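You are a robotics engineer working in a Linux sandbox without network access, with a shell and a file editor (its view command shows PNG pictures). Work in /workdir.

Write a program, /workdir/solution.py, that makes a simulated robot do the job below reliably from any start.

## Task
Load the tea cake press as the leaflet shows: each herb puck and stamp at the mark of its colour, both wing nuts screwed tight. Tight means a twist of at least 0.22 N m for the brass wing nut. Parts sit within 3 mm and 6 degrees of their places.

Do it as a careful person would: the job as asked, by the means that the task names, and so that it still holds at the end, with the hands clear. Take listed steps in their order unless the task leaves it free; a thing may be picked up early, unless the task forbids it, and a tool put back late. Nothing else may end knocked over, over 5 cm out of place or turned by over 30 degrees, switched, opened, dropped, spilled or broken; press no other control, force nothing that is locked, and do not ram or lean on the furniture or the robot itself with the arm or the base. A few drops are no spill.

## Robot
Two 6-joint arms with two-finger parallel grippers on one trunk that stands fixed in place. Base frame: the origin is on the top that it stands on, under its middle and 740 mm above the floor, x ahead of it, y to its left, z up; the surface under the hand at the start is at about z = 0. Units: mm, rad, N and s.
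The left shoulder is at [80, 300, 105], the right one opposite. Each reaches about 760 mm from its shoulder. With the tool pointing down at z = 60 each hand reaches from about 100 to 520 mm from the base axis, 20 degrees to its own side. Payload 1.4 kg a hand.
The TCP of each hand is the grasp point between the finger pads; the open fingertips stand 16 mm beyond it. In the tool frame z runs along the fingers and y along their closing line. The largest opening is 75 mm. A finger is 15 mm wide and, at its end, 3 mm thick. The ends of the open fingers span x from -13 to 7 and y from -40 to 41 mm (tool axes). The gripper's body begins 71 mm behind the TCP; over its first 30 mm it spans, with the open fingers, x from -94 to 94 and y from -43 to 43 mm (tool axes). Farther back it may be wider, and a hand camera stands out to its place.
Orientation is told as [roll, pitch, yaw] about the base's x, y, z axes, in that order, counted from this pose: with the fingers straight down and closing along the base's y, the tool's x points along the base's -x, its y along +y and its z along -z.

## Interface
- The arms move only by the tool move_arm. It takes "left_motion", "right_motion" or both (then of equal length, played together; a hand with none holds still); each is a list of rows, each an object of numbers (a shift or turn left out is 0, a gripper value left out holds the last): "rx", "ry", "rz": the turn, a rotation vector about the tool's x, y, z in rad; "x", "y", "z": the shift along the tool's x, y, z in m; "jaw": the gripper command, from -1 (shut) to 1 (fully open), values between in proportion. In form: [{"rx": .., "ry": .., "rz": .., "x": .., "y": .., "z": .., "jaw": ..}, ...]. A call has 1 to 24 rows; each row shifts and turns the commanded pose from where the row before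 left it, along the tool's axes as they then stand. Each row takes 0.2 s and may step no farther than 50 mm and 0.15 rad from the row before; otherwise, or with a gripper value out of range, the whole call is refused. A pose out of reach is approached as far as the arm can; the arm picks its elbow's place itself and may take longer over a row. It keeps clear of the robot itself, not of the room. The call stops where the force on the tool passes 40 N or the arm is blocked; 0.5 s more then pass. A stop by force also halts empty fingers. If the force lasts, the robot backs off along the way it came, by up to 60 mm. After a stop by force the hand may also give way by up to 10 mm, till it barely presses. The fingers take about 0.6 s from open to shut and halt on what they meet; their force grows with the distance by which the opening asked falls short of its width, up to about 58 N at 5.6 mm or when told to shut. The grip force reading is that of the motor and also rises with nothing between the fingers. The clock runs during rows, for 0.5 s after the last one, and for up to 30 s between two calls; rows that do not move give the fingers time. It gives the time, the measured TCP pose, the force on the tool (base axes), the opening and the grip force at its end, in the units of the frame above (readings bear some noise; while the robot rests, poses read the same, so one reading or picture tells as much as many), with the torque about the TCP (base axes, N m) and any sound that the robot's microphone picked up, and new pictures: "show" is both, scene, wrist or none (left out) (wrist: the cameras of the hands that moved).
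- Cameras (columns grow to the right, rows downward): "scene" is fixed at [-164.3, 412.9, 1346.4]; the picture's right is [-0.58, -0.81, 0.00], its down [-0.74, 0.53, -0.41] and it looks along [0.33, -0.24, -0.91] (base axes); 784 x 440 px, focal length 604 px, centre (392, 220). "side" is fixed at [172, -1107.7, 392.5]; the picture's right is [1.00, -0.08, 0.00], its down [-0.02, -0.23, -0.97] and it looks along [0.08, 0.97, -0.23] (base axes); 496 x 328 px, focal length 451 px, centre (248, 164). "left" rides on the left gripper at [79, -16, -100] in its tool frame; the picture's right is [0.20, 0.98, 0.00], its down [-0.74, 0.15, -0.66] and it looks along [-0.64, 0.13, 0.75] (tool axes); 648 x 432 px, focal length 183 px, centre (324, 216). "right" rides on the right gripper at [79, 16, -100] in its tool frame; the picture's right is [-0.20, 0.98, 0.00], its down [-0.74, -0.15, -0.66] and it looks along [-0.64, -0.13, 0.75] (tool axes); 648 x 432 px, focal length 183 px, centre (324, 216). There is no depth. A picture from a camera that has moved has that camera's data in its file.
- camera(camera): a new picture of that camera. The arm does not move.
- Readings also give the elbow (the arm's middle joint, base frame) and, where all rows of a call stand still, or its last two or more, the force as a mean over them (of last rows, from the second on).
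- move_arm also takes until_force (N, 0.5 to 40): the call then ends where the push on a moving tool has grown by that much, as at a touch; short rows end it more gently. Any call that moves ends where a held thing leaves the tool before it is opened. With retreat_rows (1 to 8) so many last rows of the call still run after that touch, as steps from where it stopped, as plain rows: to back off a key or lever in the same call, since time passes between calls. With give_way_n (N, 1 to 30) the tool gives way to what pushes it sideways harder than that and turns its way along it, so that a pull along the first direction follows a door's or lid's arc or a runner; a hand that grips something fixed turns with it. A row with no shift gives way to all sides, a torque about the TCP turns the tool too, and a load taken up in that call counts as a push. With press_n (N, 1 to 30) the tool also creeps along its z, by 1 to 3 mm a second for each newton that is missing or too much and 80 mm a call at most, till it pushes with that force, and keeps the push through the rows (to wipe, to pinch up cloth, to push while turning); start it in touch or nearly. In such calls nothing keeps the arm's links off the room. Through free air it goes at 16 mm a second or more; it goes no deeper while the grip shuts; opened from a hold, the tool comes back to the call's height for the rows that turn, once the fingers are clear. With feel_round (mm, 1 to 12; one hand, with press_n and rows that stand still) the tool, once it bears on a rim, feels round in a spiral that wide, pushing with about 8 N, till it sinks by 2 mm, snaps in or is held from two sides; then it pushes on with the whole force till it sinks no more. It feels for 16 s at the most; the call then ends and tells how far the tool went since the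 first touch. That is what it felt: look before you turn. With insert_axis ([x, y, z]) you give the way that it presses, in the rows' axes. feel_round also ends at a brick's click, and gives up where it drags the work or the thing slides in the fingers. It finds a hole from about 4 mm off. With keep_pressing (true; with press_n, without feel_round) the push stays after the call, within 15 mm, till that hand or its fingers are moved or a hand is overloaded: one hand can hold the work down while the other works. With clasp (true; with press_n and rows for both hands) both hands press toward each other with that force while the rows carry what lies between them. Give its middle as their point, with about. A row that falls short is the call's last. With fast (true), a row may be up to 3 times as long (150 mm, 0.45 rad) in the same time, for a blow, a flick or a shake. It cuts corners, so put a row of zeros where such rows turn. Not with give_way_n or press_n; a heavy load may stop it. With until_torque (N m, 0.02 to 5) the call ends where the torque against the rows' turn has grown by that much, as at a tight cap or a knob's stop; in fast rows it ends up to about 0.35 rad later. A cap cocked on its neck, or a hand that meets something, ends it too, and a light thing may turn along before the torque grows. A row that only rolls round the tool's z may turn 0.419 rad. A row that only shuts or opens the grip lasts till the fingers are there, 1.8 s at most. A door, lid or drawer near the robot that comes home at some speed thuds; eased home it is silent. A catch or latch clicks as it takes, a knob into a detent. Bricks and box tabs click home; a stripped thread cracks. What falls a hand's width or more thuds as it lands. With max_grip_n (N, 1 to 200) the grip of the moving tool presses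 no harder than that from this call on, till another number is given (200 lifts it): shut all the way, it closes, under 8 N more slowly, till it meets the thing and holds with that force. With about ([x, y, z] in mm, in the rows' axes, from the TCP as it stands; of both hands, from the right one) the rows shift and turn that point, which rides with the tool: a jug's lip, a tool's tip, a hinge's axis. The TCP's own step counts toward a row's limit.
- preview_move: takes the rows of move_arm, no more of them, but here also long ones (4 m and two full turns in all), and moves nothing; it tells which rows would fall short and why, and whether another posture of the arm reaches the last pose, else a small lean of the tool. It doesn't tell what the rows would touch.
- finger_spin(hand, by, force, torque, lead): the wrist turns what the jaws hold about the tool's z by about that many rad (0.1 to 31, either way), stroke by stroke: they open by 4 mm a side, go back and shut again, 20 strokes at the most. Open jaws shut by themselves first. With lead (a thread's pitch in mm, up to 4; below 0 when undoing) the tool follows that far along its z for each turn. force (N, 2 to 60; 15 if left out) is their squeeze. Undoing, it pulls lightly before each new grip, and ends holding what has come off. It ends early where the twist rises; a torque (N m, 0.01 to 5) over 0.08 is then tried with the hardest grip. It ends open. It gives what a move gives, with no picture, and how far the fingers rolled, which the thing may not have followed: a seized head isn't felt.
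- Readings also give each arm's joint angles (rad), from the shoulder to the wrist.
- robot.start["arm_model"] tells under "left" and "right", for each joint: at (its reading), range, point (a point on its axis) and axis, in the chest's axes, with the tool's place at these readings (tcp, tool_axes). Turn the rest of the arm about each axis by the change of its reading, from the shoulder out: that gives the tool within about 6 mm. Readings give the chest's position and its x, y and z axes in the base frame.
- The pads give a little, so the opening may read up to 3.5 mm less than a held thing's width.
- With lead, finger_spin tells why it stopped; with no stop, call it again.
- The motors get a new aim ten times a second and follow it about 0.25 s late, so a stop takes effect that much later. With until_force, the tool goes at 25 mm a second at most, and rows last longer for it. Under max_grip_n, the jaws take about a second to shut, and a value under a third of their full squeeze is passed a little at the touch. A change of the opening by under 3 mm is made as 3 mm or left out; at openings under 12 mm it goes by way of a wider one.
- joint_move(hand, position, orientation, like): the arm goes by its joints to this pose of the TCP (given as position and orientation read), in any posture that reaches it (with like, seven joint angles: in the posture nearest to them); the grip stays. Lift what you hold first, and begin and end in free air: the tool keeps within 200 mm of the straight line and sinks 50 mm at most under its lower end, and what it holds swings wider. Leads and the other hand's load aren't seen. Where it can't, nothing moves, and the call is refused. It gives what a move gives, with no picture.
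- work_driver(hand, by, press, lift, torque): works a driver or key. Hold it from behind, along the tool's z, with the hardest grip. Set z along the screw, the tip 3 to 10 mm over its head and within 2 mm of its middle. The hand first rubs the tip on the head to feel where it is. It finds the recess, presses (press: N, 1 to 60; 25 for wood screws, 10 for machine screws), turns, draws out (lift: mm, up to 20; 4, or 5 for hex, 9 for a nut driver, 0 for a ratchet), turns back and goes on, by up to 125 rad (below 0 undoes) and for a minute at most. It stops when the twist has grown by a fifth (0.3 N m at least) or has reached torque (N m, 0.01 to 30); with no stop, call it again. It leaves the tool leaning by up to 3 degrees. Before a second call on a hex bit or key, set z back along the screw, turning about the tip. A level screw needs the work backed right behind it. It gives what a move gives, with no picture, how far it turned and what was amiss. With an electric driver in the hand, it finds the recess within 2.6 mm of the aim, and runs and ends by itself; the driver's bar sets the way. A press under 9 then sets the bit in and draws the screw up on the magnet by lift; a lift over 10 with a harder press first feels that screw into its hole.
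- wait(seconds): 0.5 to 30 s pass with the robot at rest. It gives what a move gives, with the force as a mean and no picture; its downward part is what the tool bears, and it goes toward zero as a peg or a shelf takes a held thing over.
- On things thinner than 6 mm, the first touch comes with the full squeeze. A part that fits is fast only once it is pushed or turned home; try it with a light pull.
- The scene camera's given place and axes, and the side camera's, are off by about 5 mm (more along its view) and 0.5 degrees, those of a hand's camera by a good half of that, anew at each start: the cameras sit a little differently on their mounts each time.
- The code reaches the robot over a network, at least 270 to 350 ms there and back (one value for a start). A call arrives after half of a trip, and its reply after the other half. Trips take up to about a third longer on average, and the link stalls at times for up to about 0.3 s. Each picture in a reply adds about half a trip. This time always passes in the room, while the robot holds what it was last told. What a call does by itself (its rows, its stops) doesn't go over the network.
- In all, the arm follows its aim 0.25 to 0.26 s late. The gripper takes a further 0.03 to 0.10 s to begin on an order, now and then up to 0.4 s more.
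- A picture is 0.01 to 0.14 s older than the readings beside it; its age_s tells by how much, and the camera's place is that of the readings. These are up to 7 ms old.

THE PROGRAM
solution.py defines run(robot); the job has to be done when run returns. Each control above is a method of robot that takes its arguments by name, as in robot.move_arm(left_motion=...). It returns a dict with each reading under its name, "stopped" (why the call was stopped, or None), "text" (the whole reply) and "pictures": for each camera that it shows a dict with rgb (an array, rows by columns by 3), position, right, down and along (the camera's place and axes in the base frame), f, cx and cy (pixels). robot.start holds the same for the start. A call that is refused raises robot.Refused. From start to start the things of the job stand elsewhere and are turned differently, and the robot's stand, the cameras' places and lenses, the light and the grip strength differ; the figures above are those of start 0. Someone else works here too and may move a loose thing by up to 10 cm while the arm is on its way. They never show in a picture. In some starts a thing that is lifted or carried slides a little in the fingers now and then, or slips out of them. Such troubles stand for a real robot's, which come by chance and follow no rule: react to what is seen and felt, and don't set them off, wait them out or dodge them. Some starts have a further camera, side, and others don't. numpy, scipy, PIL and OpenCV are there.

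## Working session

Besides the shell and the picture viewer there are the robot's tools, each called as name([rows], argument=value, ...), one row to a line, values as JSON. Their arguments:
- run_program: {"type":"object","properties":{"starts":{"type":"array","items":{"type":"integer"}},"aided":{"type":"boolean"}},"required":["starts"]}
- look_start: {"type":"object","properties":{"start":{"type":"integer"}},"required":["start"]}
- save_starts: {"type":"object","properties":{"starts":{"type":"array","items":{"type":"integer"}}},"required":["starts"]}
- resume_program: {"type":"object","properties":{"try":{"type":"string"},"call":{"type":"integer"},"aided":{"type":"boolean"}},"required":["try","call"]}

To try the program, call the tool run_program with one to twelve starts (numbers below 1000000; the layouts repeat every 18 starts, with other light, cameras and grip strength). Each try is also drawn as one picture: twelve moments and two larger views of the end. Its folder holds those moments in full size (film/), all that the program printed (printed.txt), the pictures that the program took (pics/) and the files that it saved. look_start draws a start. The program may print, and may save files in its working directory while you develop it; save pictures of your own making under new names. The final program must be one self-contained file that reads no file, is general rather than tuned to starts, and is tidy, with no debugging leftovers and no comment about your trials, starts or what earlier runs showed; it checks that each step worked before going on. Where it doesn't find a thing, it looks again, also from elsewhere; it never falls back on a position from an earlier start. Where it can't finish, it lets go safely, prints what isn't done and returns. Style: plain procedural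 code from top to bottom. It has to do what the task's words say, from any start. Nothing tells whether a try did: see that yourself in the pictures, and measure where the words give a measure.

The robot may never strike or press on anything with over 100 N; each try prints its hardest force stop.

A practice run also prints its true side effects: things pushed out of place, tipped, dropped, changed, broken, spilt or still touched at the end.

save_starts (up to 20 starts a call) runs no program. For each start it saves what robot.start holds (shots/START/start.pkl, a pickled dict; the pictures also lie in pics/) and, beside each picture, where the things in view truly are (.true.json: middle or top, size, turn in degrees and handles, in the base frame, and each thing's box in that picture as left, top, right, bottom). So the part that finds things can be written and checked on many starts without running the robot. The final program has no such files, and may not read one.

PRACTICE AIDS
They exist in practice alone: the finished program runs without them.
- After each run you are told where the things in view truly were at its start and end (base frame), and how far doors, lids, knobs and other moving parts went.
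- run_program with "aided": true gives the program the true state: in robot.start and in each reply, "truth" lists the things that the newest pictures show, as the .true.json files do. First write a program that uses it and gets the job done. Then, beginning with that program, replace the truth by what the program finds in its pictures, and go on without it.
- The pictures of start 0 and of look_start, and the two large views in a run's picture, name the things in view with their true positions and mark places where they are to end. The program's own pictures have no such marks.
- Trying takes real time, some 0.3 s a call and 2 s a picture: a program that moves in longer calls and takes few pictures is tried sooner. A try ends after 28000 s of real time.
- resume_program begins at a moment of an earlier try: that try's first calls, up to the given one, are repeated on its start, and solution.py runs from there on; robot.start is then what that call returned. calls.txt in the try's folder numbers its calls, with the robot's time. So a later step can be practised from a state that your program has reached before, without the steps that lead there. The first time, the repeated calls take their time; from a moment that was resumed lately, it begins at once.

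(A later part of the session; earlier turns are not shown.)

```bash
cd /workdir && cat src/e_move.py src/f_survey.py src/g_grasp.py
```

```text
# ---------------------------------------------------------------- moving

HIGH, LOW = 170.0, 105.0
HAND_CAMERA = slab(45, 45, -165, -78, 65)
ROBOT = np.vstack([circle(radius, z, 24, x, y) for x, y, radius, top in ((0, 0, 65, 330), (60, 300, 55, 150), (60, -300, 55, 150))
                   for z in range(0, top, 25)])


def obstacles(job, ignore=()):
    """Points on everything that stands in the work area."""
    held = [arm.part for arm in job.arms]
    return np.vstack([apply(thing.place, SHAPES[thing.kind].hull) for thing in job.parts + job.landmarks
                      if thing.place is not None and not any(thing is other for other in [*held, *ignore])] + [np.zeros((0, 3))])


def distance_to(solids, places, points):
    """For each pose of the solids, about how far they stay from the points."""
    nearest = np.full(len(places), 60.0)
    for i, place in enumerate(places):
        local = apply(inv(place), points[np.abs(points[:, :2] - place[:2, 3]).max(axis=1) < 170])
        for body in solids:
            nearest[i] = (local @ body.planes[:, :3].T + body.planes[:, 3]).max(axis=1).min(initial=nearest[i])
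    return nearest


def clearance(tools, points, gap, travel=0):
    return distance_to(gripper_solids(round(gap), travel) + [HAND_CAMERA], tools, points)


def front_edge(job):
    """The leaflet stands behind the bed and the boards; this is the x up to which the table is free."""
    return max(apply(landmark.place, SHAPES[landmark.kind].hull)[:, 0].max()
               for landmark in job.landmarks if landmark.place is not None)


def trespass(job, tools, gap):
    """How far the hand reaches below the floor under it, and past the plane in which the leaflet may lean."""
    corners = np.vstack([body.vertices for body in gripper_solids(round(gap)) + [HAND_CAMERA]])
    points = corners @ tools[:, :3, :3].transpose(0, 2, 1) + tools[:, None, :3, 3]
    floors = floor_under(job, points.reshape(-1, 3)).reshape(len(tools), -1)
    return (floors - points[..., 2]).max(axis=1), (points[..., 0] - 0.3 * points[..., 2]).max(axis=1) - front_edge(job) - 20


def leaned(job, arm, tools):
    """Joint readings for the poses, each leaned outward about the pads as little as it takes to be in reach."""
    tools = np.array(tools).reshape(-1, 4, 4)
    for _ in range(25):
        angles, room = angles_for(job, arm, tools)
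        if room.min() > arm.margin:
            return angles
        for i in np.flatnonzero(room <= arm.margin):
            direction, pads = bearing(arm, tools[i]), pose(apply(tools[i], (0, 0, PAD)))
            lean = min(arm.margin + 0.007 - room[i], 0.04) * np.array([np.sin(direction), -np.cos(direction), 0])
            tools[i] = pads @ pose(rotation=lean) @ inv(pads) @ tools[i]
    raise Mishap(f"the {arm.hand} arm cannot reach there")


def rows_through(arm, waypoints, stride, swing=0.14):
    """Rows that take the arm from where it is through joint readings."""
    path = [arm.angles]
    for end in waypoints:
        samples = forward(arm, np.linspace(path[-1], end, 7))[0]
        steps = np.array([to_step(inv(a) @ b) for a, b in zip(samples, samples[1:])])
        count = int(6 * max(norm(steps[:, :3], axis=1).max() / stride, norm(steps[:, 3:], axis=1).max() / swing)) + 1
        path += list(np.linspace(path[-1], end, count + 1)[1:])
    tools = [arm.read, *forward(arm, np.array(path[1:]))[0]]
    steps = [to_step(inv(a) @ b) / (1000, 1000, 1000, 1, 1, 1) for a, b in zip(tools, tools[1:])]
    return [dict(zip(("x", "y", "z", "rx", "ry", "rz"), step.tolist())) for step in steps]


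def back_into_range(job, arm):
    """An arm follows no rows while a joint is pushed past the end of its range; lift the hand out of that by the joints."""
    arm.margin = min(arm.margin + 0.02, 0.055)
    if ((arm.angles < arm.limits[:, 0]) | (arm.angles > arm.limits[:, 1])).any():
        if arm.part is None:
            loosen(job, arm)
        goal = forward(arm, leaned(job, arm, lifted(tool_of(job, arm), 20)))[0][0] @ FINGERS_DOWN
        orientation = [np.arctan2(goal[2, 1], goal[2, 2]), -np.arcsin(goal[2, 0]), heading(goal)]
        note(job, job.robot.joint_move(hand=arm.hand, position=goal[:3, 3].tolist(), orientation=list(map(float, orientation))))


def loosen(job, arm):
    """Open the fingers a little if they squeeze something."""
    if job.reply[arm.hand + "_grasp_force"] > 3:
        note(job, job.robot.move_arm(**{arm.hand + "_motion": [jaw(arm.gap + 12)]}))


def lose(job, arm):
    part, arm.part = arm.part, None
    x, y = (tool_of(job, arm) @ arm.grip)[:2, 3]
    part.place = upright(x, y, BOARD_TOP, heading(tool_of(job, arm)))
    forget(part)
    raise Mishap(f"the {part.kind} slipped out of the fingers")


def play(job, arm, rows, picture=False, **options):
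    """Send rows to an arm. Tells why the arm stopped early, if it did."""
    rows = rows + [{}] * picture
    while rows:
        batch, rows = rows[:24], rows[24:]
        show = "wrist" if picture and not rows else "none"
        note(job, job.robot.move_arm(**{arm.hand + "_motion": batch}, show=show, **options))
        stopped = job.reply["stopped"] or ("out of reach" if "out of reach" in job.reply["text"] else None)
        if arm.part is not None and ("left the tool" in (stopped or "") or arm.gap < GRIP_WIDTH[arm.part.kind] - 7):
            lose(job, arm)
        if stopped == "out of reach":
            back_into_range(job, arm)
        if stopped:
            return stopped
    return None


def jaw(gap):
    return dict(jaw=float(np.clip(2 * gap / FULL_GAP - 1, -1, 1)))


def line(a, b, spacing=30.0):
    """Poses along the straight way from a to b."""
    step = to_step(inv(a) @ b)
    count = int(max(norm(step[:3]) / spacing, norm(step[3:]) / 0.25)) + 1
    return np.array([a @ from_step(step * (i + 1) / count) for i in range(count)])


def move(job, arm, goal, picture=False, stride=40.0, **options):
    """Go straight to a true pose."""
    rows = rows_through(arm, leaned(job, arm, line(tool_of(job, arm), goal)), stride)
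    return play(job, arm, rows, picture, **options)


def climb(arm, tool, height):
    """Poses from this one up to a height. Close to its foot, an arm gets up there only farther out."""
    offset, rise = tool[:2, 3] - arm.foot[:2, 3], max(height - tool[2, 3], 0)
    ups = np.linspace(0, rise, int(rise / 30) + 2)
    outs = (ups > 0) * np.maximum((60 + 70 * ramp(tool[2, 3] + ups, 90, HIGH)) / norm(offset) - 1, 0)
    return [pose((*out * offset, up)) @ tool for out, up in zip(outs, ups)]


def crossing(job, arm, start, end, height):
    """Joint readings that swing the hand from over one pose to over another."""
    ends = leaned(job, arm, [climb(arm, tool, height)[-1] for tool in (start, end)])
    tools = tools_at(job, arm, np.linspace(*ends, int(np.abs(ends[1] - ends[0]).max() / 0.2) + 2))
    tools[:, 2, 3] = np.linspace(tools[0, 2, 3], tools[-1, 2, 3], len(tools))
    return leaned(job, arm, tools)


def travel(job, arm, goal, picture=False, gap=None):
    """Rise, swing over at the lowest height that clears everything, and come down to a true pose."""
    make_way(job, arm, goal)
    start, points = tool_of(job, arm), np.vstack([obstacles(job), ROBOT])
    for height in np.linspace(LOW, HIGH, 4) if job.bed.sighted else [HIGH]:
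        over = crossing(job, arm, start, goal, height)
        tools = tools_at(job, arm, np.vstack([np.linspace(a, b, 4) for a, b in zip(over, over[1:])]))
        room = clearance(tools, points, max(arm.gap, gap or 0)).min()
        if arm.part is not None:
            room = min(room, distance_to(SHAPES[arm.part.kind].solids, tools @ arm.grip, points).min())
        if room > 16:
            break
    rise, fall = leaned(job, arm, climb(arm, start, height)[1:]), leaned(job, arm, climb(arm, goal, height)[-2::-1])
    rows = rows_through(arm, np.vstack([rise, over[1:], fall]), 32 if arm.part else 45)
    if gap is not None:
        rows[len(rise) - 1].update(jaw(gap))
    stopped = play(job, arm, rows, picture)
    if stopped:
        raise Mishap(f"the {arm.hand} arm was stopped on its way ({stopped})")


def allowed(job, arm, tool):
    """Whether the robot lets the hand come down to a pose and a little aside of it; near its own body it may not."""
    if apart(tool, arm.foot) > 260 and norm(tool[:2, 3]) > 220:
        return True
    try:
        down = leaned(job, arm, climb(arm, tool, HIGH)[-2::-1] + [pose(shift) @ tool for shift in circle(3, 0, 4)])
        rows = rows_through(arm, np.vstack([crossing(job, arm, tool_of(job, arm), tool, HIGH)[::-2][::-1], down]), 1000, 3)
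        return "robot's body" not in job.robot.preview_move(**{arm.hand + "_motion": rows})["text"]
    except (Mishap, job.robot.Refused):
        return False


def facing(arm, x, y, z, twist=0.0):
    """The pose with the fingers down at a point, turned away from the arm's foot."""
    return upright(x, y, z, bearing(arm, pose((x, y, z))) + twist) @ FINGERS_DOWN


def park(job, arm):
    goal = facing(arm, 190, 1.55 * arm.foot[1, 3], HIGH)
    if apart(tool_of(job, arm), goal) > 30:
        travel(job, arm, goal)


def make_way(job, arm, goal):
    """Take the other hand aside if this one is going near it."""
    other = other_arm(job, arm)
    if np.sign(arm.foot[1, 3]) * (goal[1, 3] - tool_of(job, other)[1, 3]) < 280:
        park(job, other)


# ---------------------------------------------------------------- the survey

def nearest_arm(job, place):
    return min(job.arms, key=lambda arm: apart(arm.foot, place))


def look_from(job, arm, x, y, twist=0.0):
    """Look down on a point of the table from as high as the hand gets."""
    offset = np.array([x, y]) - arm.foot[:2, 3]
    spot = arm.foot[:2, 3] + offset * np.clip(norm(offset), 175, 340) / norm(offset)
    travel(job, arm, facing(arm, *spot, HIGH, twist), picture=True, gap=FULL_GAP)
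    return observe(job, arm)


def find_landmarks(job):
    """Find the bed and the boards in the scene picture; move the arms if they are in the way."""
    discover_landmarks(job, make_view(job.reply["pictures"]["scene"]))
    for reach, swing in ((175, 0.0), (200, 1.1), (200, -0.5)):
        if all(landmark.place is not None for landmark in job.landmarks):
            return
        for arm in job.arms:
            x, y = arm.foot[:2, 3]
            discover_landmarks(job, look_from(job, arm, x + reach * np.cos(swing), y + reach * np.sin(swing) * np.sign(y)))
        discover_landmarks(job, make_view(job.robot.camera(camera="scene")["pictures"]["scene"]))
    if job.bed.place is None:
        raise Stuck("the press bed was not found")


def survey(job):
    for arm in job.arms:
        learn_mount(job, arm, hand_view(job, arm))
    find_landmarks(job)
    for landmark in job.landmarks[::-1]:
        if landmark.place is not None:
            arm = nearest_arm(job, landmark.place)
            view = look_from(job, arm, *landmark.place[:2, 3])
            learn_mount(job, arm, view)
            discover(job, view)


def search(job, parts):
    """Look from one place after another till one of these parts is found."""
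    spots = [(part.place[0, 3] + dx, part.place[1, 3] + dy) for part in parts if part.place is not None
             for dx, dy in ((-30, 0), (-60, 70), (-60, -70))]
    spots += [(board.place[0, 3] - 50, board.place[1, 3] + dy) for dy in (70, -70)
              for board in job.landmarks[1:] if board.place is not None]
    spots += [(x, y) for x in (170, 320) for y in range(-420, 600, 125)]
    for x, y in spots:
        if not all(part.lost for part in parts):
            return
        discover(job, look_from(job, nearest_arm(job, pose((x, y, 0))), x, y))
    if all(part.lost for part in parts):
        raise Stuck(f"the {parts[0].kind} was not found")


# ---------------------------------------------------------------- picking up

PITCHES = (0.0, -0.12, -0.24, -0.36, 0.12, 0.24, 0.36)
STEEPEST = 0.62
ALL_ROUND = np.radians(np.arange(0, 360, 10))


def grasp(kind, pitch):
    """The tool's pose in the frame of a part that it holds. The beam is held so that one hole shows in the picture."""
    pads = (-14 if kind == "beam" else 0, 0, TIP_HEIGHT[kind] + TIP - PAD)
    return pose(pads, (0, pitch, 0)) @ FINGERS_DOWN @ pose((0, 0, -PAD))


def turned(place, yaws, hold):
    return np.array([place @ upright(0, 0, 0, yaw) @ hold for yaw in yaws])


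def place_turns(part):
    return (0.0, np.pi) if part.kind == "beam" else ALL_ROUND


def drawbacks(job, arm, tools, part, margin, rise):
    """What speaks against each pose of a hand that is open by a margin round a part
    and has to rise this far from there without leaning. A pose that has failed before counts as worse."""
    angles, room = angles_for(job, arm, tools)
    room = np.minimum(room, angles_for(job, arm, lifted(tools, rise))[1])
    fine = (room > 0.04) & (apart(tools[0], other_arm(job, arm).foot) > 200)
    costs, gap = np.full(len(tools), np.inf), GRIP_WIDTH[part.kind] + margin
    if fine.any():
        space = clearance(tools[fine], obstacles(job, [part]), gap, margin)
        below, beyond = trespass(job, tools[fine], gap)
        costs[fine] = (2 * ramp(room[fine], 0.25, 0.04) ** 2 + 4 * ramp(space, 12, 0) ** 2 + 3 * np.maximum(1.5 - space, 0)
                       + 3 * np.maximum(below + 1, 0) + 0.1 * np.maximum(beyond, 0) + 0.3 * np.abs(angles[fine, 5]))
    return costs + sum(4 * (np.abs((tools - tool)[:, :3] / (0.3, 0.3, 0.3, 8)).max(axis=(1, 2)) < 1) for tool in part.tried)


def best_turn(job, arm, place, rise):
    """The handiest turn in which to put the held part at a pose."""
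    yaws = place_turns(arm.part)
    tools = turned(place, yaws, inv(arm.grip))
    costs = drawbacks(job, arm, tools, arm.part, 7, rise)
    return next((yaws[i] for i in np.argsort(costs) if np.isfinite(costs[i]) and allowed(job, arm, tools[i])), yaws[costs.argmin()])


def pick_options(job, arm, part, place, goal, rise, rough=False):
    """The ways to pick a part up at a place that also suit the pose where it is to go, the cheapest first.
    A rough hold may be higher or, on a nut, askew: good enough to move the part to a better spot."""
    askew = np.abs(wrap(2 * ALL_ROUND) / 2) * (part.kind in ("beam", "nut"))
    usable, options = askew < (1.0 if rough and part.kind == "nut" else 0.01), []
    for pitch in PITCHES:
        hold = grasp(part.kind, pitch)
        at_goal = drawbacks(job, arm, turned(goal, place_turns(part), hold), part, 7, rise).min()
        for margin, higher in product((18, 9), (0, 4.5, 9) if rough and part.kind != "puck" else [0]) if np.isfinite(at_goal) else ():
            tools = turned(lifted(levelled(place), higher), ALL_ROUND[usable], hold)
            costs = (drawbacks(job, arm, tools, part, margin, 25) + at_goal + 3 * abs(pitch) + 0.05 * (18 - margin)
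                     + 0.5 * higher + 3 * askew[usable])
            options += [SimpleNamespace(cost=cost, arm=arm, tool=tool, gap=GRIP_WIDTH[part.kind] + margin, way=(pitch, yaw))
                        for cost, tool, yaw in zip(costs, tools, ALL_ROUND[usable]) if cost < 40]
    return sorted(options, key=lambda option: option.cost)


def first_allowed(job, options):
    """The first of these ways to pick a part up that the robot allows."""
    refused = set()
    for option in options:
        if (option.arm.hand, option.way) not in refused and allowed(job, option.arm, option.tool):
            return option
        refused.add((option.arm.hand, option.way))
    return SimpleNamespace(cost=np.inf)


def settle(job, arm, goal, tolerance):
    """Go to a pose, and go again while the readings say that friction left the hand short of it."""
    for _ in range(4):
        stopped = move(job, arm, goal, stride=15)
        if stopped or norm((inv(goal) @ tool_of(job, arm))[:3, 3]) < tolerance:
            return stopped
    return None


def take_hold(job, arm, part):
    """Enter a part as held: the pads have centred and squared it."""
    grip = inv(tool_of(job, arm)) @ part.place
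    arm.part, arm.grip = part, pose((grip[0, 3], 0, grip[2, 3]), (0, np.arctan2(grip[0, 2], grip[2, 2]), 0))
    arm.first_grip = arm.grip


def sight_held(job, arm, view):
    """Refit the part in the hand, which may have slid since it was gripped."""
    part, tool = arm.part, tool_of(job, arm)
    fit = fit_thing(view, part.kind, part.colour, tool @ arm.first_grip, (1.0, 0.4, 0.8, 0.008, 0.015, 0.015), part)
    trace("held", part.kind, fit.match, fit.paint, fit.visible, fit.step)
    if fit.match < 0.5 and fit.visible > 0.4:
        spread = (3.0, 0.4, 3.0, 0.008, 0.08, 0.2 if part.kind == "nut" else 0.015)
        slid = fit_thing(view, part.kind, part.colour, tool @ arm.first_grip, spread, part)
        trace("slid", part.kind, slid.match, slid.step)
        if slid.match > max(fit.match + 0.15, 0.35):
            fit, arm.first_grip = slid, inv(tool) @ slid.place
    if fit.match > 0.22 and fit.visible > 0.4:
        part.place, arm.grip = fit.place, inv(tool) @ fit.place


def pick(job, part, option):
    """Pick a part up, looking again on the way down."""
    arm, tool, kind, planned = option.arm, option.tool, part.kind, levelled(part.place)
    part.tried.append(tool)
    for look, go in enumerate([partial(travel, gap=option.gap)] + [move] * 4):
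        go(job, arm, lifted(tool, max(planned[2, 3] + HEIGHT[part.kind] + TIP - tool[2, 3], 0) + (4 if look else 24)), picture=True)
        observe(job, arm)
        shift = apart(part.place, planned)
        if part.lost or part.kind != kind or shift > 12:
            raise Mishap(f"the {part.role} is not where or how it was")
        change = pose(part.place[:3, 3] - planned[:3, 3]) if kind in ROUND else levelled(part.place) @ inv(planned)
        tool, planned = change @ tool, levelled(part.place)
        if look and shift < 3.5:
            break
    settle(job, arm, tool, 1.2)
    if norm((inv(tool) @ tool_of(job, arm))[:3, 3]) > 4:
        raise Mishap(f"the hand did not get down round the {part.kind}")
    play(job, arm, [jaw(0)], max_grip_n=SQUEEZE[part.kind])
    trace("gripped", part.kind, arm.gap, to_step(inv(tool) @ tool_of(job, arm)))
    if abs(arm.gap - GRIP_WIDTH[part.kind] + 1) > 4:
        play(job, arm, [jaw(option.gap)])
        forget(part)
        raise Mishap(f"the fingers missed the {part.kind}")
    part.rest, part.tried, part.turned, part.starts = levelled(part.place), [], 0.0, []
    take_hold(job, arm, part)
    move(job, arm, lifted(tool_of(job, arm), 20), stride=12)


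def let_go(job, arm, margin=7.0):
    part, arm.part = arm.part, None
    part.place = tool_of(job, arm) @ arm.grip
    play(job, arm, [jaw(GRIP_WIDTH[part.kind] + margin)])


def look_at_work(job, arm):
    """Take in the newest picture while a part is in the hand."""
    view = observe(job, arm)
    if arm.part.kind == arm.part.role:
        sight_held(job, arm, view)
    return view


def free_spots(job, part, arms):
    """Level, open places for a part that these arms all reach, the best first."""
    grid = np.array([(x, y, 0) for x in range(110, 420, 12) for y in range(-480, 600, 12)], float)
    reaches = np.array([norm(grid - arm.foot[:3, 3], axis=1) for arm in arms])
    grid, reaches = grid[reaches.max(axis=0) < 430], reaches[:, reaches.max(axis=0) < 430]
    floors = np.array([floor_under(job, grid + offset) for offset in circle(RADIUS[part.kind] + 14, 0, 12)])
    points = np.vstack([obstacles(job, [part]), ROBOT])
    room = np.array([(norm(points[:, :2] - spot[:2], axis=1) - 50 * ramp(points[:, 2], 50, 110)).min() for spot in grid])
    scores = (np.minimum(room, 60) + 25 * (floors[0] == BOARD_TOP) - 0.03 * norm(grid - part.place[:3, 3], axis=1)
              - 0.3 * np.maximum(reaches.max(axis=0) - 340, 0) - 0.5 * np.maximum(200 - reaches.min(axis=0), 0)
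              - 0.5 * np.maximum(grid[:, 0] + 70 - front_edge(job), 0))
    level = (np.ptp(floors, axis=0) == 0) & (floors[0] < BED_TOP) & (room > RADIUS[part.kind] + 12)
    return [upright(*grid[i, :2], floors[0, i]) for i in np.argsort(-scores) if level[i]]


def set_down(job, arm, spot):
    """Stand the held part on a free spot."""
    part = arm.part
    spot = spot @ upright(0, 0, 0, best_turn(job, arm, spot, 25))
    travel(job, arm, lifted(spot, 12) @ inv(arm.grip), picture=True)
    look_at_work(job, arm)
    move(job, arm, lifted(spot, -2) @ inv(arm.grip), stride=6, until_force=12)
    let_go(job, arm, 12)
    part.place = upright(*part.place[:2, 3], spot[2, 3], heading(part.place))
    move(job, arm, lifted(tool_of(job, arm), 30), stride=20)


def stand_up(job, part):
    """Grip a fallen part with the hand leaning toward its top, and put it down with the hand leaning the other way."""
    options, either_way = [], part.role in ("ring", "puck", "collar") or "180" in part.kind
    for arm, flip, pitch, margin in product(job.arms, (0, np.pi), PITCHES + (0.5, STEEPEST), (18, 9)):
        tool, lean = levelled(part.place) @ upright(0, 0, 0, flip) @ grasp(part.kind, pitch), pitch * np.cos(flip)
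        righting = -lean + STEEPEST * (1 if either_way and lean < 0 else -1)
        cost = drawbacks(job, arm, tool[None], part, margin, 25)[0] - 8 * abs(righting) + 0.05 * (18 - margin)
        options.append(SimpleNamespace(cost=cost, arm=arm, tool=tool, gap=GRIP_WIDTH[part.kind] + margin, way=(pitch, flip),
                                       tilt=pose(rotation=(0, righting, 0))))
    option = first_allowed(job, sorted((each for each in options if each.cost < 30), key=lambda each: each.cost))
    trace("stand up", part.kind, option.cost, getattr(option, "way", None))
    if not np.isfinite(option.cost):
        raise Stuck(f"the {part.role} has fallen over where it cannot be gripped")
    pick(job, part, option)
    arm, lowest = option.arm, min(apply(option.tilt, body.vertices)[:, 2].min() for body in SHAPES[part.kind].solids)
    arm.grip = arm.grip @ upright(0, 0, 0, option.way[1]) @ inv(lifted(option.tilt, -lowest))
    spots = free_spots(job, part, [arm])[:80:8] + [part.rest]
    set_down(job, arm, min(spots, key=lambda spot: drawbacks(job, arm, turned(spot, ALL_ROUND, inv(arm.grip)), part, 12, 25).min()))
    forget(part)


def fetch(job, part, goal, rise):
    """Get a part into a hand that reaches its goal; if it lies awkwardly, stand it on a better spot first."""
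    giver, worker = nearest_arm(job, part.place), nearest_arm(job, goal)

    def best_pick(place):
        options = [option for arm in ([worker] if part.kind == "nut" else job.arms)
                   for option in pick_options(job, arm, part, place, goal, rise)]
        return first_allowed(job, sorted(options, key=lambda option: option.cost + 2 * (option.arm is not worker)))

    option = best_pick(part.place)
    trace("plans", option.cost)
    for spot in free_spots(job, part, [giver, worker])[:12:3] if option.cost > 7 and part.kind != "beam" else ():
        if best_pick(spot).cost < option.cost - 1:
            first = first_allowed(job, pick_options(job, giver, part, part.place, spot, 25, rough=True))
            trace("relay", spot[:3, 3], first.cost)
            if first.cost < option.cost - 1:
                pick(job, part, first)
                set_down(job, giver, spot)
                option = best_pick(part.place)
            break
    if not np.isfinite(option.cost):
        raise Stuck(f"the {part.kind} lies where it cannot be gripped")
    pick(job, part, option)
    return option.arm
```

```bash
cd /workdir && cat src/h_insert.py src/i_nuts.py src/j_run.py; cat devrun.py
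```

```text
# ---------------------------------------------------------------- putting a part in its place

FOOT = dict(ring=18.0, puck=24.0, stamp=40.0, beam=78.0, collar=92.0, nut=106.0)
MOUTH = dict(ring=24.0, puck=52.0, stamp=52.0, beam=POST_TOP, collar=POST_TOP, nut=POST_TOP)
RELEASE = dict(FOOT, puck=44.5, nut=114.5)
NUDGES = ((0, 0), (0, 0), (1.2, 0), (-1.2, 0), (0, 1.2), (0, -1.2))


def goal_of(job, kind, index):
    """Where a part belongs."""
    x = POSTS_X[index] if kind in ("collar", "nut") else 0.0 if kind == "beam" else SEATS_X[index]
    goal = job.bed.place @ pose((x, 0, FOOT[kind]))
    if kind in ("puck", "stamp"):
        goal[:2, 3] = job.seated["ring", index].place[:2, 3]
    return goal


def drop_off(job, kind, index):
    """Where a part is let go, and how far above that its way in begins."""
    return lifted(goal_of(job, kind, index), RELEASE[kind] - FOOT[kind] + 6 * (kind == "puck")), MOUTH[kind] - RELEASE[kind] + 8


def read_marks(job, view):
    """Add what this view shows of the colours of the bed's three marks."""
    for seat in range(3):
        seen = apply(inv(view.camera) @ job.bed.place, mark_points(seat))
        seen = seen[in_sight(view, seen, job.bed)]
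        if len(seen):
            job.marks[seat] += [colour_match(sample(view.rgb, project(view, seen)), colour).sum() for colour in COLOURS]


def mark_colour(job, seat):
    return COLOURS[max(permutations(range(3)), key=lambda order: job.marks[range(3), order].sum())[seat]]


def held_at(job, arm, index, yaw, height):
    """The tool's pose that holds its part over its place, with the part's foot at this height."""
    kind = arm.part.kind
    return lifted(goal_of(job, kind, index) @ upright(0, 0, 0, yaw), height - FOOT[kind]) @ inv(arm.grip)


def aside_of(arm, tool):
    """A pose beside this one from which the camera sees past the held beam to the bed and its posts."""
    x, y, _ = tool[:3, :3] @ (25, -35 * np.sign(arm.camera[1, 3]), 0)
    return pose((x, y, 2)) @ tool


def off_place(job, arm, index, yaw, bias):
    """Look at the held part. Gives how far its farthest end is aside of its place, and the height of its foot."""
    view, kind = look_at_work(job, arm), arm.part.kind
    if kind in ("puck", "stamp") and shown(view, job.seated["ring", index]) > 0.3:
        sight_part(job, view, job.seated["ring", index])
    ends = np.array([(x, 0, 0) for x in (POSTS_X if kind == "beam" else [0])])
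    misses = apply(arm.part.place, ends) - apply(goal_of(job, kind, index) @ upright(0, 0, 0, yaw), ends)
    trace("ERR", to_step(inv(goal_of(job, kind, index) @ upright(0, 0, 0, yaw)) @ arm.part.place))
    return norm((misses - bias)[:, :2], axis=1).max(), FOOT[kind] + misses[:, 2].mean()


def went_in(kind, heights, bias):
    """Whether the last of these heights of a part's foot means that it is in. A nut sinks only 3.5 mm
    onto its post, hardly more than a height is known; in doubt, it is in if it sinks no deeper wherever it is tried."""
    if heights[-1] - bias < RELEASE[kind] + min(0.45 * (MOUTH[kind] - RELEASE[kind]), 6):
        return True
    return kind == "nut" and len(heights) > 2 and np.ptp(heights) < 1.2 and heights[-1] < MOUTH[kind] - 0.2


def insert(job, arm, index):
    """Line the held part up over its place and slide it down till it is home. Where it comes to rest
    on the mouth instead, its height shows by how much the camera misjudges it along its line of sight."""
    part, kind = arm.part, arm.part.kind
    yaw, heights, bias = best_turn(job, arm, *drop_off(job, kind, index)), [], np.zeros(3)
    over = held_at(job, arm, index, yaw, MOUTH[kind] + 14)
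    travel(job, arm, aside_of(arm, over) if kind == "beam" else over, picture=True)
    off_place(job, arm, index, yaw, bias)
    for nudge in NUDGES:
        for _ in range(3):
            move(job, arm, pose(bias) @ held_at(job, arm, index, yaw, MOUTH[kind] + (6 if kind == "beam" else 4)), picture=True)
            if off_place(job, arm, index, yaw, bias)[0] < 0.8:
                break
        if job.bed.missed:
            raise Mishap("the press bed is not where it was")
        home = pose(bias + (*nudge, 0)) @ held_at(job, arm, index, yaw, RELEASE[kind] - 2)
        move(job, arm, home, picture=True, stride=8, until_force=20 if heights and kind != "puck" else 12)
        aside, height = off_place(job, arm, index, yaw, bias)
        trace("inserted", aside, height - RELEASE[kind], bias)
        heights.append(height)
        if aside < 4.5 and went_in(kind, heights, bias[2]):
            return
        if abs(max(heights) - MOUTH[kind]) < 6:
            sight = (tool_of(job, arm) @ mount_of(job, arm) - part.place)[:3, 3]
            bias = sight / sight[2] * (0.6, 0.6, 1) * (max(heights) - MOUTH[kind])
    raise Mishap(f"the {kind} did not go in")


def sits_right(job, view, part, index):
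    """Whether the view shows a part in its place; if it does, the part is entered as seated."""
    goal = goal_of(job, part.kind, index)
    if part.kind == "nut":
        goal[2, 3] = part.place[2, 3] if FOOT["collar"] < part.place[2, 3] < RELEASE["nut"] else RELEASE["nut"]
    if part.kind == "puck":
        top = apply(goal, field(13, 13, HEIGHT["puck"], 3))
        sight = view.camera[:3, 3] - top
        at_mouth = top + sight * ((MOUTH["puck"] - top[:, 2]) / sight[:, 2])[:, None]
        top = top[(norm(at_mouth[:, :2] - goal[:2, 3], axis=1) < 16) & (norm(top[:, :2] - goal[:2, 3], axis=1) < 15)]
        seen = apply(inv(view.camera), top)
        seen = seen[in_sight(view, seen, job.seated["ring", index])]
        match = colour_match(sample(view.rgb, project(view, seen)), part.colour).mean() if len(seen) > 3 else 0.0
        trace("sits", part.kind, match, len(seen))
        right = match > 0.35
    else:
        yaws = NUT_TURNS if part.kind == "nut" else None
        fit = fit_thing(view, part.kind, part.colour, goal, (1, 1, 1.5, 0.015, 0.006, 0.1 if yaws else 0.004), part, yaws)
        trace("sits", part.kind, fit.match, fit.visible, fit.step)
        right = fit.match > 0.3 and norm(fit.step[:3]) < 3.5
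        if part.kind == "ring":
            goal = goal @ pose((*fit.step[:2] * min(1.6 / norm(fit.step[:2]), 1), 0))
        if part.kind == "nut":
            goal = levelled(fit.place)
    if right:
        part.place, part.lost, part.seated, job.seated[part.kind, index] = goal, False, True, part
    return right


def seen_in_place(job, arm, part, index):
    """Look at a part's place from one side after another till it shows there."""
    return any(sits_right(job, look_from(job, arm, *goal_of(job, part.kind, index)[:2, 3], twist), part, index)
               for twist in (-0.8, 0.8))


def release(job, arm, index):
    """Let go, lift the hand and make sure that the part sits in its place."""
    part = arm.part
    let_go(job, arm)
    forget(part)
    move(job, arm, lifted(tool_of(job, arm), max(MOUTH[part.kind] + 34 - tool_of(job, arm)[2, 3], 32)), picture=True)
    if not (sits_right(job, observe(job, arm), part, index) or seen_in_place(job, arm, part, index)):
        raise Mishap(f"the {part.kind} does not sit in its place")


def load(job, kind, index):
    """Fetch a part and put it in its place, unless it has slipped into that place already."""
    colour = mark_colour(job, index) if kind in ("puck", "stamp") else None
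    parts = [part for part in job.parts if (part.role, part.colour) == (kind, colour) and not part.seated]
    goal = goal_of(job, kind, index)
    for part in parts:
        if part.lost and part.place is not None and apart(part.place, goal) < 30 \
                and seen_in_place(job, nearest_arm(job, goal), part, index):
            return
    for _ in range(6):
        search(job, parts)
        part = next(part for part in parts if not part.lost)
        if part.kind == kind:
            break
        stand_up(job, part)
    else:
        raise Mishap(f"the {kind} does not stay upright")
    arm = fetch(job, part, *drop_off(job, kind, index))
    insert(job, arm, index)
    if kind == "nut":
        start_nut(job, arm, index)
    else:
        release(job, arm, index)


# ---------------------------------------------------------------- the wing nuts

THREAD_PITCH = 1.5
NUT_HOLD = grasp("nut", -0.24)
NUT_GAP = 60.0
STROKE_END = -np.pi / 2
CAUGHT, SNUG = 3.5, 8.8
TIGHT = 0.45


def depth_of(nut):
    """How far a nut has gone down its thread. Its turns tell that better than the pictures do,
    unless these show beyond doubt that it has turned idly."""
    idle = np.median(nut.starts[-3:]) - nut.starts[0] - 1.5 if nut.starts else 0.0
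    return THREAD_PITCH * nut.turned / (2 * np.pi) - max(idle, 0.0)


def spun(job, arm, nut, tool, angle, lead=0.0, swing=0.14):
    """Rows that swing the hand from a pose about a nut's axis; a positive angle is clockwise from above."""
    axis = upright(*nut.place[:3, 3])
    angles = np.linspace(0, angle, int(abs(angle) / (0.93 * swing)) + 2)[1:]
    tools = [axis @ upright(0, 0, -lead * each / (2 * np.pi), -each) @ inv(axis) @ tool for each in angles]
    return rows_through(arm, leaned(job, arm, tools), 45, swing)


def twist_of(arm, tool):
    """How far the hand is turned, anticlockwise from above, from facing away from the arm's foot."""
    return wrap(heading(tool) + np.pi - bearing(arm, tool))


def room_to_turn(job, arm):
    return twist_of(arm, tool_of(job, arm)) - STROKE_END


def turn_nut(job, arm, nut, angle, swing=0.14, **options):
    """Turn the gripped nut. Tells whether the twist stopped it."""
    before = twist_of(arm, tool_of(job, arm))
    play(job, arm, spun(job, arm, nut, tool_of(job, arm), angle, THREAD_PITCH, swing), **options)
    turned = before - twist_of(arm, tool_of(job, arm))
    nut.place = nut.place @ upright(0, 0, -THREAD_PITCH * turned / (2 * np.pi), -turned)
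    nut.turned += turned
    return bool(job.reply["stopped"])


def nut_hold(arm, nut):
    """The tool's pose for the one of the two grips on a nut's hub that allows the longer stroke."""
    ahead = (heading(nut.place) - bearing(arm, nut.place) - STROKE_END - 0.3) % np.pi + STROKE_END + 0.3
    return upright(*nut.place[:3, 3], bearing(arm, nut.place) + ahead) @ NUT_HOLD


def unseat(job, nut):
    job.seated, nut.seated = {place: part for place, part in job.seated.items() if part is not nut}, False


def lose_nut(job, nut):
    unseat(job, nut)
    forget(nut)
    raise Mishap("the nut is not on its post")


def sight_nut(job, arm, nut):
    """Find the turn of a nut on its post in the newest picture, and the height from which it seems to have started.
    One that is well down its thread is there even if it shows badly."""
    view, fits = observe(job, arm), []
    for yaws in (None, NUT_TURNS):
        fits.append(fit_thing(view, "nut", None, nut.place, (1.5, 1.5, 1.2, 0.004, 0.004, 0.1), nut, yaws))
        trace("nut", fits[-1].match, fits[-1].step, (inv(job.bed.place) @ fits[-1].place)[:3, 3], nut.turned / np.pi, depth_of(nut))
        if fits[-1].match > 0.35:
            break
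    fit = max(fits, key=lambda fit: fit.match + 0.05 * (fit is fits[0]))
    if fit.match > 0.17:
        nut.place = levelled(fit.place)
        nut.starts.append(nut.place[2, 3] + THREAD_PITCH * nut.turned / (2 * np.pi))
    elif depth_of(nut) < CAUGHT:
        lose_nut(job, nut)


def swing_back(job, arm, nut):
    """Let go of the nut and swing back round it to the next grip."""
    play(job, arm, [jaw(NUT_GAP)])
    for _ in range(3):
        tool = upright(*nut.place[:3, 3], heading(tool_of(job, arm)) + np.pi) @ NUT_HOLD
        angle = twist_of(arm, tool) - twist_of(arm, nut_hold(arm, nut))
        if not play(job, arm, spun(job, arm, nut, tool, angle, swing=0.4), picture=True, fast=True):
            return sight_nut(job, arm, nut)
    raise Mishap("the hand could not swing back round the nut")


def reach_nut(job, arm, nut):
    """Bring the open fingers round a nut on its post."""
    travel(job, arm, lifted(nut_hold(arm, nut), 22), picture=True, gap=NUT_GAP)
    sight_nut(job, arm, nut)
    travel(job, arm, nut_hold(arm, nut), picture=True)
    sight_nut(job, arm, nut)


def grip_nut(job, arm, nut, force):
    """Shut the fingers on a nut's hub."""
    if abs(twist_of(arm, tool_of(job, arm)) - twist_of(arm, nut_hold(arm, nut))) > 1:
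        swing_back(job, arm, nut)
    settle(job, arm, nut_hold(arm, nut), 1.5)
    play(job, arm, [jaw(0)], max_grip_n=force)
    if arm.gap < 12 and depth_of(nut) < CAUGHT:
        lose_nut(job, nut)
    if abs(arm.gap - GRIP_WIDTH["nut"] + 1.5) > 3:
        raise Mishap("the fingers missed the hub of the nut")


def start_nut(job, arm, index):
    """Press the held nut lightly on its post and turn it onto the thread."""
    nut = arm.part
    move(job, arm, lifted(tool_of(job, arm), -1.5))
    nut.place = levelled(tool_of(job, arm) @ arm.grip)
    arm.part, nut.seated, job.seated["nut", index] = None, True, nut
    turn_nut(job, arm, nut, np.clip(room_to_turn(job, arm), 0.3, 0.7), until_torque=0.25)
    swing_back(job, arm, nut)


def hand_at_nut(job, index):
    """Gives the nearest arm, with its open fingers round the nut on this post, and the nut."""
    if ("nut", index) not in job.seated:
        load(job, "nut", index)
    nut = job.seated["nut", index]
    arm = nearest_arm(job, nut.place)
    if norm(apply(tool_of(job, arm), (0, 0, PAD)) - apply(nut.place, (0, 0, 9))) > 8:
        reach_nut(job, arm, nut)
    return arm, nut


def take_off(job, arm, nut):
    """Lift a gripped nut that does not go down off its post, unless a light pull shows that its thread holds."""
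    tool = tool_of(job, arm)
    take_hold(job, arm, nut)
    if not move(job, arm, lifted(tool, 12), stride=4, until_force=12):
        unseat(job, nut)
        raise Mishap("the nut has not caught its thread")
    arm.part = None
    move(job, arm, tool)


def run_down(job, index):
    """Screw a nut down till it is just short of its collar: any farther, it would lever the beam up."""
    arm, nut = hand_at_nut(job, index)
    for stroke in range(26):
        if depth_of(nut) > SNUG - 0.1:
            return
        grip_nut(job, arm, nut, 25)
        if stroke == 9 and depth_of(nut) < CAUGHT:
            take_off(job, arm, nut)
        if depth_of(nut) < 2:
            move(job, arm, lifted(tool_of(job, arm), -1.5))
        angle = min(room_to_turn(job, arm), 2 * np.pi * (SNUG - depth_of(nut)) / THREAD_PITCH)
        stiff = turn_nut(job, arm, nut, angle, 0.29, until_torque=0.15, fast=True)
        swing_back(job, arm, nut)
        if stiff and depth_of(nut) > SNUG - 0.5:
            return
    raise Mishap("the nut does not go down its thread")


def tighten(job, index, torque):
    """Turn a nut till the wrist reads this twist. The reading includes the joint's friction."""
    arm, nut = hand_at_nut(job, index)
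    for _ in range(10):
        grip_nut(job, arm, nut, 58)
        twist = 0.0
        if turn_nut(job, arm, nut, room_to_turn(job, arm), 0.1, until_torque=0.21):
            while twist < torque and room_to_turn(job, arm) > -0.25:
                turn_nut(job, arm, nut, 0.06)
                twist = job.reply[arm.hand + "_moment"][2]
                trace("M", twist, nut.turned / np.pi)
        swing_back(job, arm, nut)
        if twist >= torque:
            return
    raise Mishap("the nut does not get tight")


# ---------------------------------------------------------------- the job

def clear_hands(job):
    """Stand aside what a hand holds, and open and lift the hands."""
    for arm in job.arms:
        if arm.part is not None:
            spots = [arm.part.rest] if arm.part.kind == "beam" else free_spots(job, arm.part, [arm])
            if not spots:
                raise Stuck(f"there is no room to set the {arm.part.kind} down")
            set_down(job, arm, spots[0])
        elif tool_of(job, arm)[2, 3] < HIGH - 10:
            loosen(job, arm)
            move(job, arm, climb(arm, tool_of(job, arm), min(tool_of(job, arm)[2, 3] + 60, HIGH))[-1])


def recover(job):
    """Get ready to begin a step anew."""
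    clear_hands(job)
    for landmark in job.landmarks:
        if landmark.missed and landmark.place is not None:
            look_from(job, nearest_arm(job, landmark.place), *landmark.place[:2, 3])
        if landmark.missed and landmark.place is not None:
            discover_landmarks(job, make_view(job.robot.camera(camera="scene")["pictures"]["scene"]))
            look_from(job, nearest_arm(job, landmark.place), *landmark.place[:2, 3])


def persist(job, step, *arguments):
    """Do a step, beginning anew after each mishap."""
    for arm in job.arms:
        arm.margin = REACH_MARGIN
    for attempt in range(7):
        try:
            if attempt:
                recover(job)
            return step(job, *arguments)
        except (Mishap, job.robot.Refused) as mishap:
            print(f"Mishap at {job.reply['clock']:.0f} s: {mishap}.")
            trace("MISHAP", mishap)
    raise Stuck("the same step went wrong seven times")


def list_steps():
    """The leaflet's steps: (what is done, the function, its arguments)."""
    steps = [("finding the parts", survey, ())]
    for kind, count in (("ring", 3), ("puck", 3), ("stamp", 3), ("beam", 1), ("collar", 2)):
        steps += [(f"placing {kind} {index + 1}", load, (kind, index)) for index in range(count)]
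    steps += [(f"screwing on nut {index + 1}", run_down, (index,)) for index in range(2)]
    steps += [(f"tightening nut {index + 1} to {torque} N m", tighten, (index, torque))
              for index, torque in ((1, 0.25), (0, TIGHT), (1, TIGHT), (0, TIGHT))]
    return steps


def do_job(job):
    steps = list_steps()
    try:
        while steps:
            trace("STEP", steps[0][0], job.reply["clock"])
            persist(job, steps[0][1], *steps[0][2])
            steps.pop(0)
        print("The press is loaded and both wing nuts are tight.")
    except Stuck as reason:
        print(f"Stopped: {reason}. Not done: {steps[0][0]} and the {len(steps) - 1} steps after it.")
    try:
        persist(job, clear_hands)
        for arm in job.arms:
            persist(job, park, arm)
    except Stuck as reason:
        print(f"The hands could not be taken aside: {reason}.")


def run(robot):
    do_job(make_job(robot))
import sys,os,pickle,time,traceback,copy,cv2,numpy as np
sys.path.insert(0,'/workdir')
import sol,dev
class Proxy:
    def __init__(s,robot,n0=0):
        s.r=robot; s.start=robot.start; s.Refused=robot.Refused; s.n=n0; s.log=[]; s.t=open('trace.txt','w'); s.pics=0; s.job=None; s.bed=None; s.t0=time.time(); s.keep(robot.start,'start',{})
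    def keep(s,r,name,k):
        r=dict(r); r['pictures']={c:dict(p,rgb=cv2.imencode('.png',p['rgb'])[1]) for c,p in r.get('pictures',{}).items()}; r['call']=(s.n,name,k); s.pics+=len(r['pictures'])
        if s.job is not None: r['job']=s.freeze()
        s.log.append(r)
    def freeze(s):
        j=copy.copy(s.job); j.robot=None; j.reply={k:v for k,v in j.reply.items() if k!='pictures'}; return pickle.dumps(j)
    def trace(s,*w): s.t.write('%d '%s.n+' '.join(map(dev.fmt,w))+'\n'); s.t.flush()
    def __getattr__(s,name):
        f=getattr(s.r,name)
        def call(**k):
            r=f(**k); s.n+=1; s.keep(r,name,k)
            h='left' if 'left_motion' in k else 'right' if 'right_motion' in k else k.get('hand')
            if h and h+'_position' in r:
                s.trace('>',name,h,len(k.get(h+'_motion',[])),{a:b for a,b in k.items() if a not in(h+'_motion','show','hand')} or '',np.array(r[h+'_position']),'F',np.array(r[h+'_wrist_force']),'Mz',r[h+'_moment'][2],'gap',r[h+'_finger_gap'],r[h+'_grasp_force'],r['stopped'] or '',*[l for l in r['text'].split('\n') if 'reach' in l or 'ound' in l or 'eard' in l])
            if r.get('truth') and s.job is not None and h and h+'_position' in r: s.truth(r,h)
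            return r
        return call
    def truth(s,r,h):
        T=[dev.tt(t)+(t,) for t in r['truth']]
        for t in T:
            if t[0]=='bed': s.bed=t[2]
        p=sol.pose(r[h+'_position'])
        for k,c,pl,t in T:
            if k in sol.HEIGHT and sol.apart(pl,p)<28 and abs(t['centre'][2]-p[2,3])<50 and getattr(s,'bed',None) is not None:
                q=(np.linalg.inv(s.bed)@pl)[:3,3]
                if abs(q[0])<130 and abs(q[1])<50: s.trace('TRUTH',k,q,'tilt',t['tilt'],'yaw',t['yaw'])
def main(robot,body):
    res=open('/workdir/resume.txt').read().split() if robot.start['clock']>0 else None
    p=Proxy(robot,int(res[1]) if res else 0); sol.trace=p.trace
    if res:
        L=pickle.load(open(f'/workdir/runs/{res[0]}/log.pkl','rb'))
        job=pickle.loads([r for r in L if r['call'][0]==p.n+1][0]['job']); job.robot=p; job.reply=robot.start; del L
    else: job=sol.make_job(p)
    p.job=job
    try: body(job)
    except Exception: traceback.print_exc(limit=-3,file=sys.stdout)
    finally:
        p.log.append(dict(call=(p.n+1,'end',{}),job=p.freeze(),pictures={}))
        pickle.dump(p.log,open('log.pkl','wb')); print('calls',p.n,'pics',p.pics,'real %.0f s'%(time.time()-p.t0),'cpu %.0f'%time.process_time(),'clock',job.reply.get('clock'))
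```

```bash
cd /workdir && grep -n "STEP" runs/031_start4/trace.txt; awk '/STEP right stamp/{f=1} f' runs/031_start4/trace.txt | grep -v "landmark\|>" | head -70
```

```text
53:6 STEP lay collar
81:21 STEP right collar
118:35 STEP lay nut
141:46 STEP right nut
235:77 STEP lay stamp
257:87 STEP right stamp
404:125 STEP lay puck
423:134 STEP right puck
434:135 STEP lay ring
457:147 STEP right ring
87 STEP right stamp
88 part stamp yellow 0.81 0.96 1.00 [-0.1 -0.1 0.5 | -0.5 0.9 -0.4]
88 part stamp green 0.66 0.97 1.00 [2.0 0.5 -0.6 | 1.1 0.2 -0.6]
88 part collar None 0.88 1.00 1.00 [1.6 0.5 -0.0 | 0.4 -0.7 0.4]
88 part nut None 0.75 1.00 1.00 [0.7 -0.3 0.1 | 0.1 -0.8 1.2]
88 candidate stamp tilted by 101 degrees red 0.63 0.84 1.00 [337.1 -147.8 5.3] True True 1.00
88 stand up stamp tilted by 101 degrees -7.69 (-0.36, 3.141592653589793)
89 part stamp tilted by 101 degrees red 0.74 0.51 1.00 [-0.4 0.7 0.5 | 0.1 -0.2 0.2]
89 part stamp yellow 0.80 0.95 1.00 [0.6 -0.8 -1.1 | -1.0 -0.9 -0.3]
89 part stamp green 0.68 0.96 1.00 [0.8 0.4 0.2 | -0.3 0.8 1.4]
89 part collar None 0.91 1.00 1.00 [-0.4 -0.3 1.1 | -0.2 0.3 1.5]
90 part stamp tilted by 101 degrees red 0.73 0.75 1.00 [-0.2 0.1 0.4 | 0.2 0.3 0.2]
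90 part stamp yellow 0.71 0.96 1.00 [0.5 -0.6 -0.4 | -0.4 -0.2 -0.2]
90 part stamp green 0.71 0.95 1.00 [-0.4 -0.3 0.8 | -0.3 0.6 0.5]
90 part collar None 0.91 1.00 1.00 [-0.1 -0.0 0.2 | 0.1 0.3 -0.3]
90 part nut None 0.81 1.00 0.65 [-0.1 0.4 0.5 | 0.9 -1.3 -0.2]
92 gripped stamp tilted by 101 degrees 34.80 [-0.0 0.1 0.5 | -0.1 0.0 0.0]
95 part collar None 0.84 1.00 1.00 [-1.2 1.6 0.9 | 0.5 0.4 0.9]
99 part collar None 0.86 1.00 1.00 [0.4 -1.7 0.1 | 0.0 -0.2 -0.1]
100 part stamp yellow 0.82 0.94 1.00 [-0.8 2.3 -0.2 | 2.2 2.3 -3.0]
100 part collar None 0.80 1.00 1.00 [0.8 1.1 -0.6 | -0.5 -0.0 -0.1]
100 part collar None 0.83 1.00 1.00 [0.6 1.2 -0.8 | 0.4 -0.3 0.0]
100 part nut None 0.74 1.00 1.00 [0.0 1.0 -0.2 | 1.7 -0.0 -0.1]
101 part collar None 0.80 1.00 1.00 [1.0 -1.0 -0.2 | 0.8 -0.2 0.9]
102 part stamp green 0.73 0.97 0.94 [0.3 -0.2 -1.0 | 1.4 -2.0 -0.6]
102 part collar None 0.89 1.00 1.00 [0.1 -1.2 -0.5 | -0.4 -0.1 -0.5]
102 part nut None 0.71 1.00 1.00 [0.1 -0.4 -0.7 | -0.6 1.1 -0.3]
103 part ring None 0.74 1.00 1.00 [0.9 -0.6 -0.2 | 0.2 -0.9 -1.3]
103 part ring None 0.68 1.00 1.00 [0.2 -0.4 -0.3 | -0.1 0.2 -2.1]
103 part puck yellow 0.81 0.96 1.00 [-0.1 0.0 -0.0 | -0.1 0.0 0.2]
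103 part puck green 0.88 0.88 1.00 [0.3 -0.2 -0.2 | -0.2 -0.1 -0.7]
103 part beam None 0.68 1.00 0.97 [0.2 -0.5 0.1 | -1.5 1.7 -0.6]
104 part stamp yellow 0.76 0.98 1.00 [-0.1 -0.2 0.2 | 1.1 -0.9 0.2]
104 part collar None 0.84 1.00 1.00 [0.1 1.1 -0.4 | 0.4 -0.4 -0.5]
104 part nut None 0.67 0.99 1.00 [-0.0 0.4 0.0 | -0.7 -0.1 -0.2]
104 form {'nut tilted by 90 degrees': np.float64(0.21), 'nut tilted by 140 degrees': np.float64(0.23), 'nut tilted by 180 degrees': np.float64(0.55)}
104 part nut None 0.71 1.00 1.00 [-0.1 -0.9 0.0 | -1.3 0.2 -0.2]
105 part ring None 0.68 1.00 1.00 [-0.7 0.6 0.7 | -0.1 0.5 0.2]
105 part ring None 0.57 1.00 1.00 [-1.1 1.2 -0.2 | -0.2 0.7 1.2]
105 part puck red 0.91 0.89 0.89 [-0.3 -0.0 -0.5 | -0.2 0.1 -0.2]
105 part puck green 0.91 0.96 1.00 [-0.6 0.4 -0.7 | -0.1 0.5 -1.2]
105 candidate stamp tilted by 180 degrees red 0.22 0.68 0.66 [345.3 404.7 7.9] False True 1.00
105 candidate stamp tilted by 180 degrees red 0.20 0.63 0.70 [345.1 403.6 8.4] False True 1.00
106 part collar None 0.81 1.00 1.00 [-1.9 -0.4 -0.6 | -0.7 -0.1 -1.2]
107 part collar None 0.73 1.00 1.00 [0.9 0.9 -0.1 | -0.3 0.1 -0.6]
107 part collar None 0.89 1.00 1.00 [-0.1 0.7 -0.3 | 0.5 -0.1 -0.0]
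107 part nut None 0.71 1.00 1.00 [-0.5 -0.2 0.1 | -0.4 0.6 -0.1]
108 part collar None 0.88 1.00 1.00 [-0.4 -0.8 -0.5 | -0.3 0.1 -1.1]
108 part nut None 0.65 0.96 1.00 [-0.8 0.7 -0.3 | 0.1 -0.3 0.5]
108 form {'nut tilted by 90 degrees': np.float64(0.17), 'nut tilted by 140 degrees': np.float64(0.23), 'nut tilted by 180 degrees': np.float64(0.59)}
108 part nut None 0.70 1.00 1.00 [-0.5 -1.0 0.1 | -0.1 0.4 -0.2]
109 part nut None 0.76 1.00 1.00 [0.1 -0.8 -0.4 | 0.0 0.5 -0.0]
113 part ring None 0.67 1.00 1.00 [-1.4 0.3 0.8 | -0.3 -0.2 -0.8]
114 part ring None 0.72 1.00 1.00 [-0.6 -0.2 0.8 | 0.7 0.5 -0.5]
114 part ring None 0.67 1.00 0.75 [-0.8 -0.2 -0.2 | 0.1 0.5 -1.3]
114 part ring None 0.62 1.00 1.00 [-1.7 0.0 -0.1 | -0.5 -0.3 0.5]
115 part ring None 0.75 1.00 1.00 [1.2 -1.0 0.1 | 0.2 -0.3 -1.2]
116 part collar None 0.88 1.00 1.00 [-1.4 -1.9 0.1 | 0.7 0.9 -0.3]
117 part stamp yellow 0.78 0.91 1.00 [-0.7 0.1 0.5 | -0.5 1.4 1.2]
117 part collar None 0.80 1.00 1.00 [0.8 2.1 -0.2 | -0.6 -0.1 -0.9]
117 part collar None 0.91 1.00 1.00 [-0.4 0.7 0.5 | -0.0 0.4 -0.8]
117 part nut None 0.66 1.00 0.61 [0.1 0.7 -0.3 | -1.1 1.1 -2.0]
118 part stamp yellow 0.77 0.92 1.00 [0.5 -0.4 -0.5 | 0.5 0.4 -2.3]
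118 part collar None 0.84 1.00 1.00 [0.4 -1.2 0.3 | -0.2 -0.2 0.3]
118 part nut None 0.78 1.00 1.00 [0.9 -0.2 0.5 | -0.1 -0.7 -0.3]
119 part stamp green 0.65 0.96 1.00 [-0.5 -0.4 0.0 | 0.1 -0.6 1.1]
119 part collar None 0.82 1.00 0.54 [-0.1 -0.7 0.1 | -0.6 0.8 -0.2]
119 part nut None 0.73 1.00 1.00 [-0.2 -0.2 0.2 | -0.4 0.3 -0.1]
123 part ring None 0.63 1.00 1.00 [1.7 0.5 -0.5 | -0.1 -0.6 -2.4]
123 part puck red 0.95 0.91 1.00 [0.4 0.6 -0.1 | -0.0 0.3 -0.3]
```

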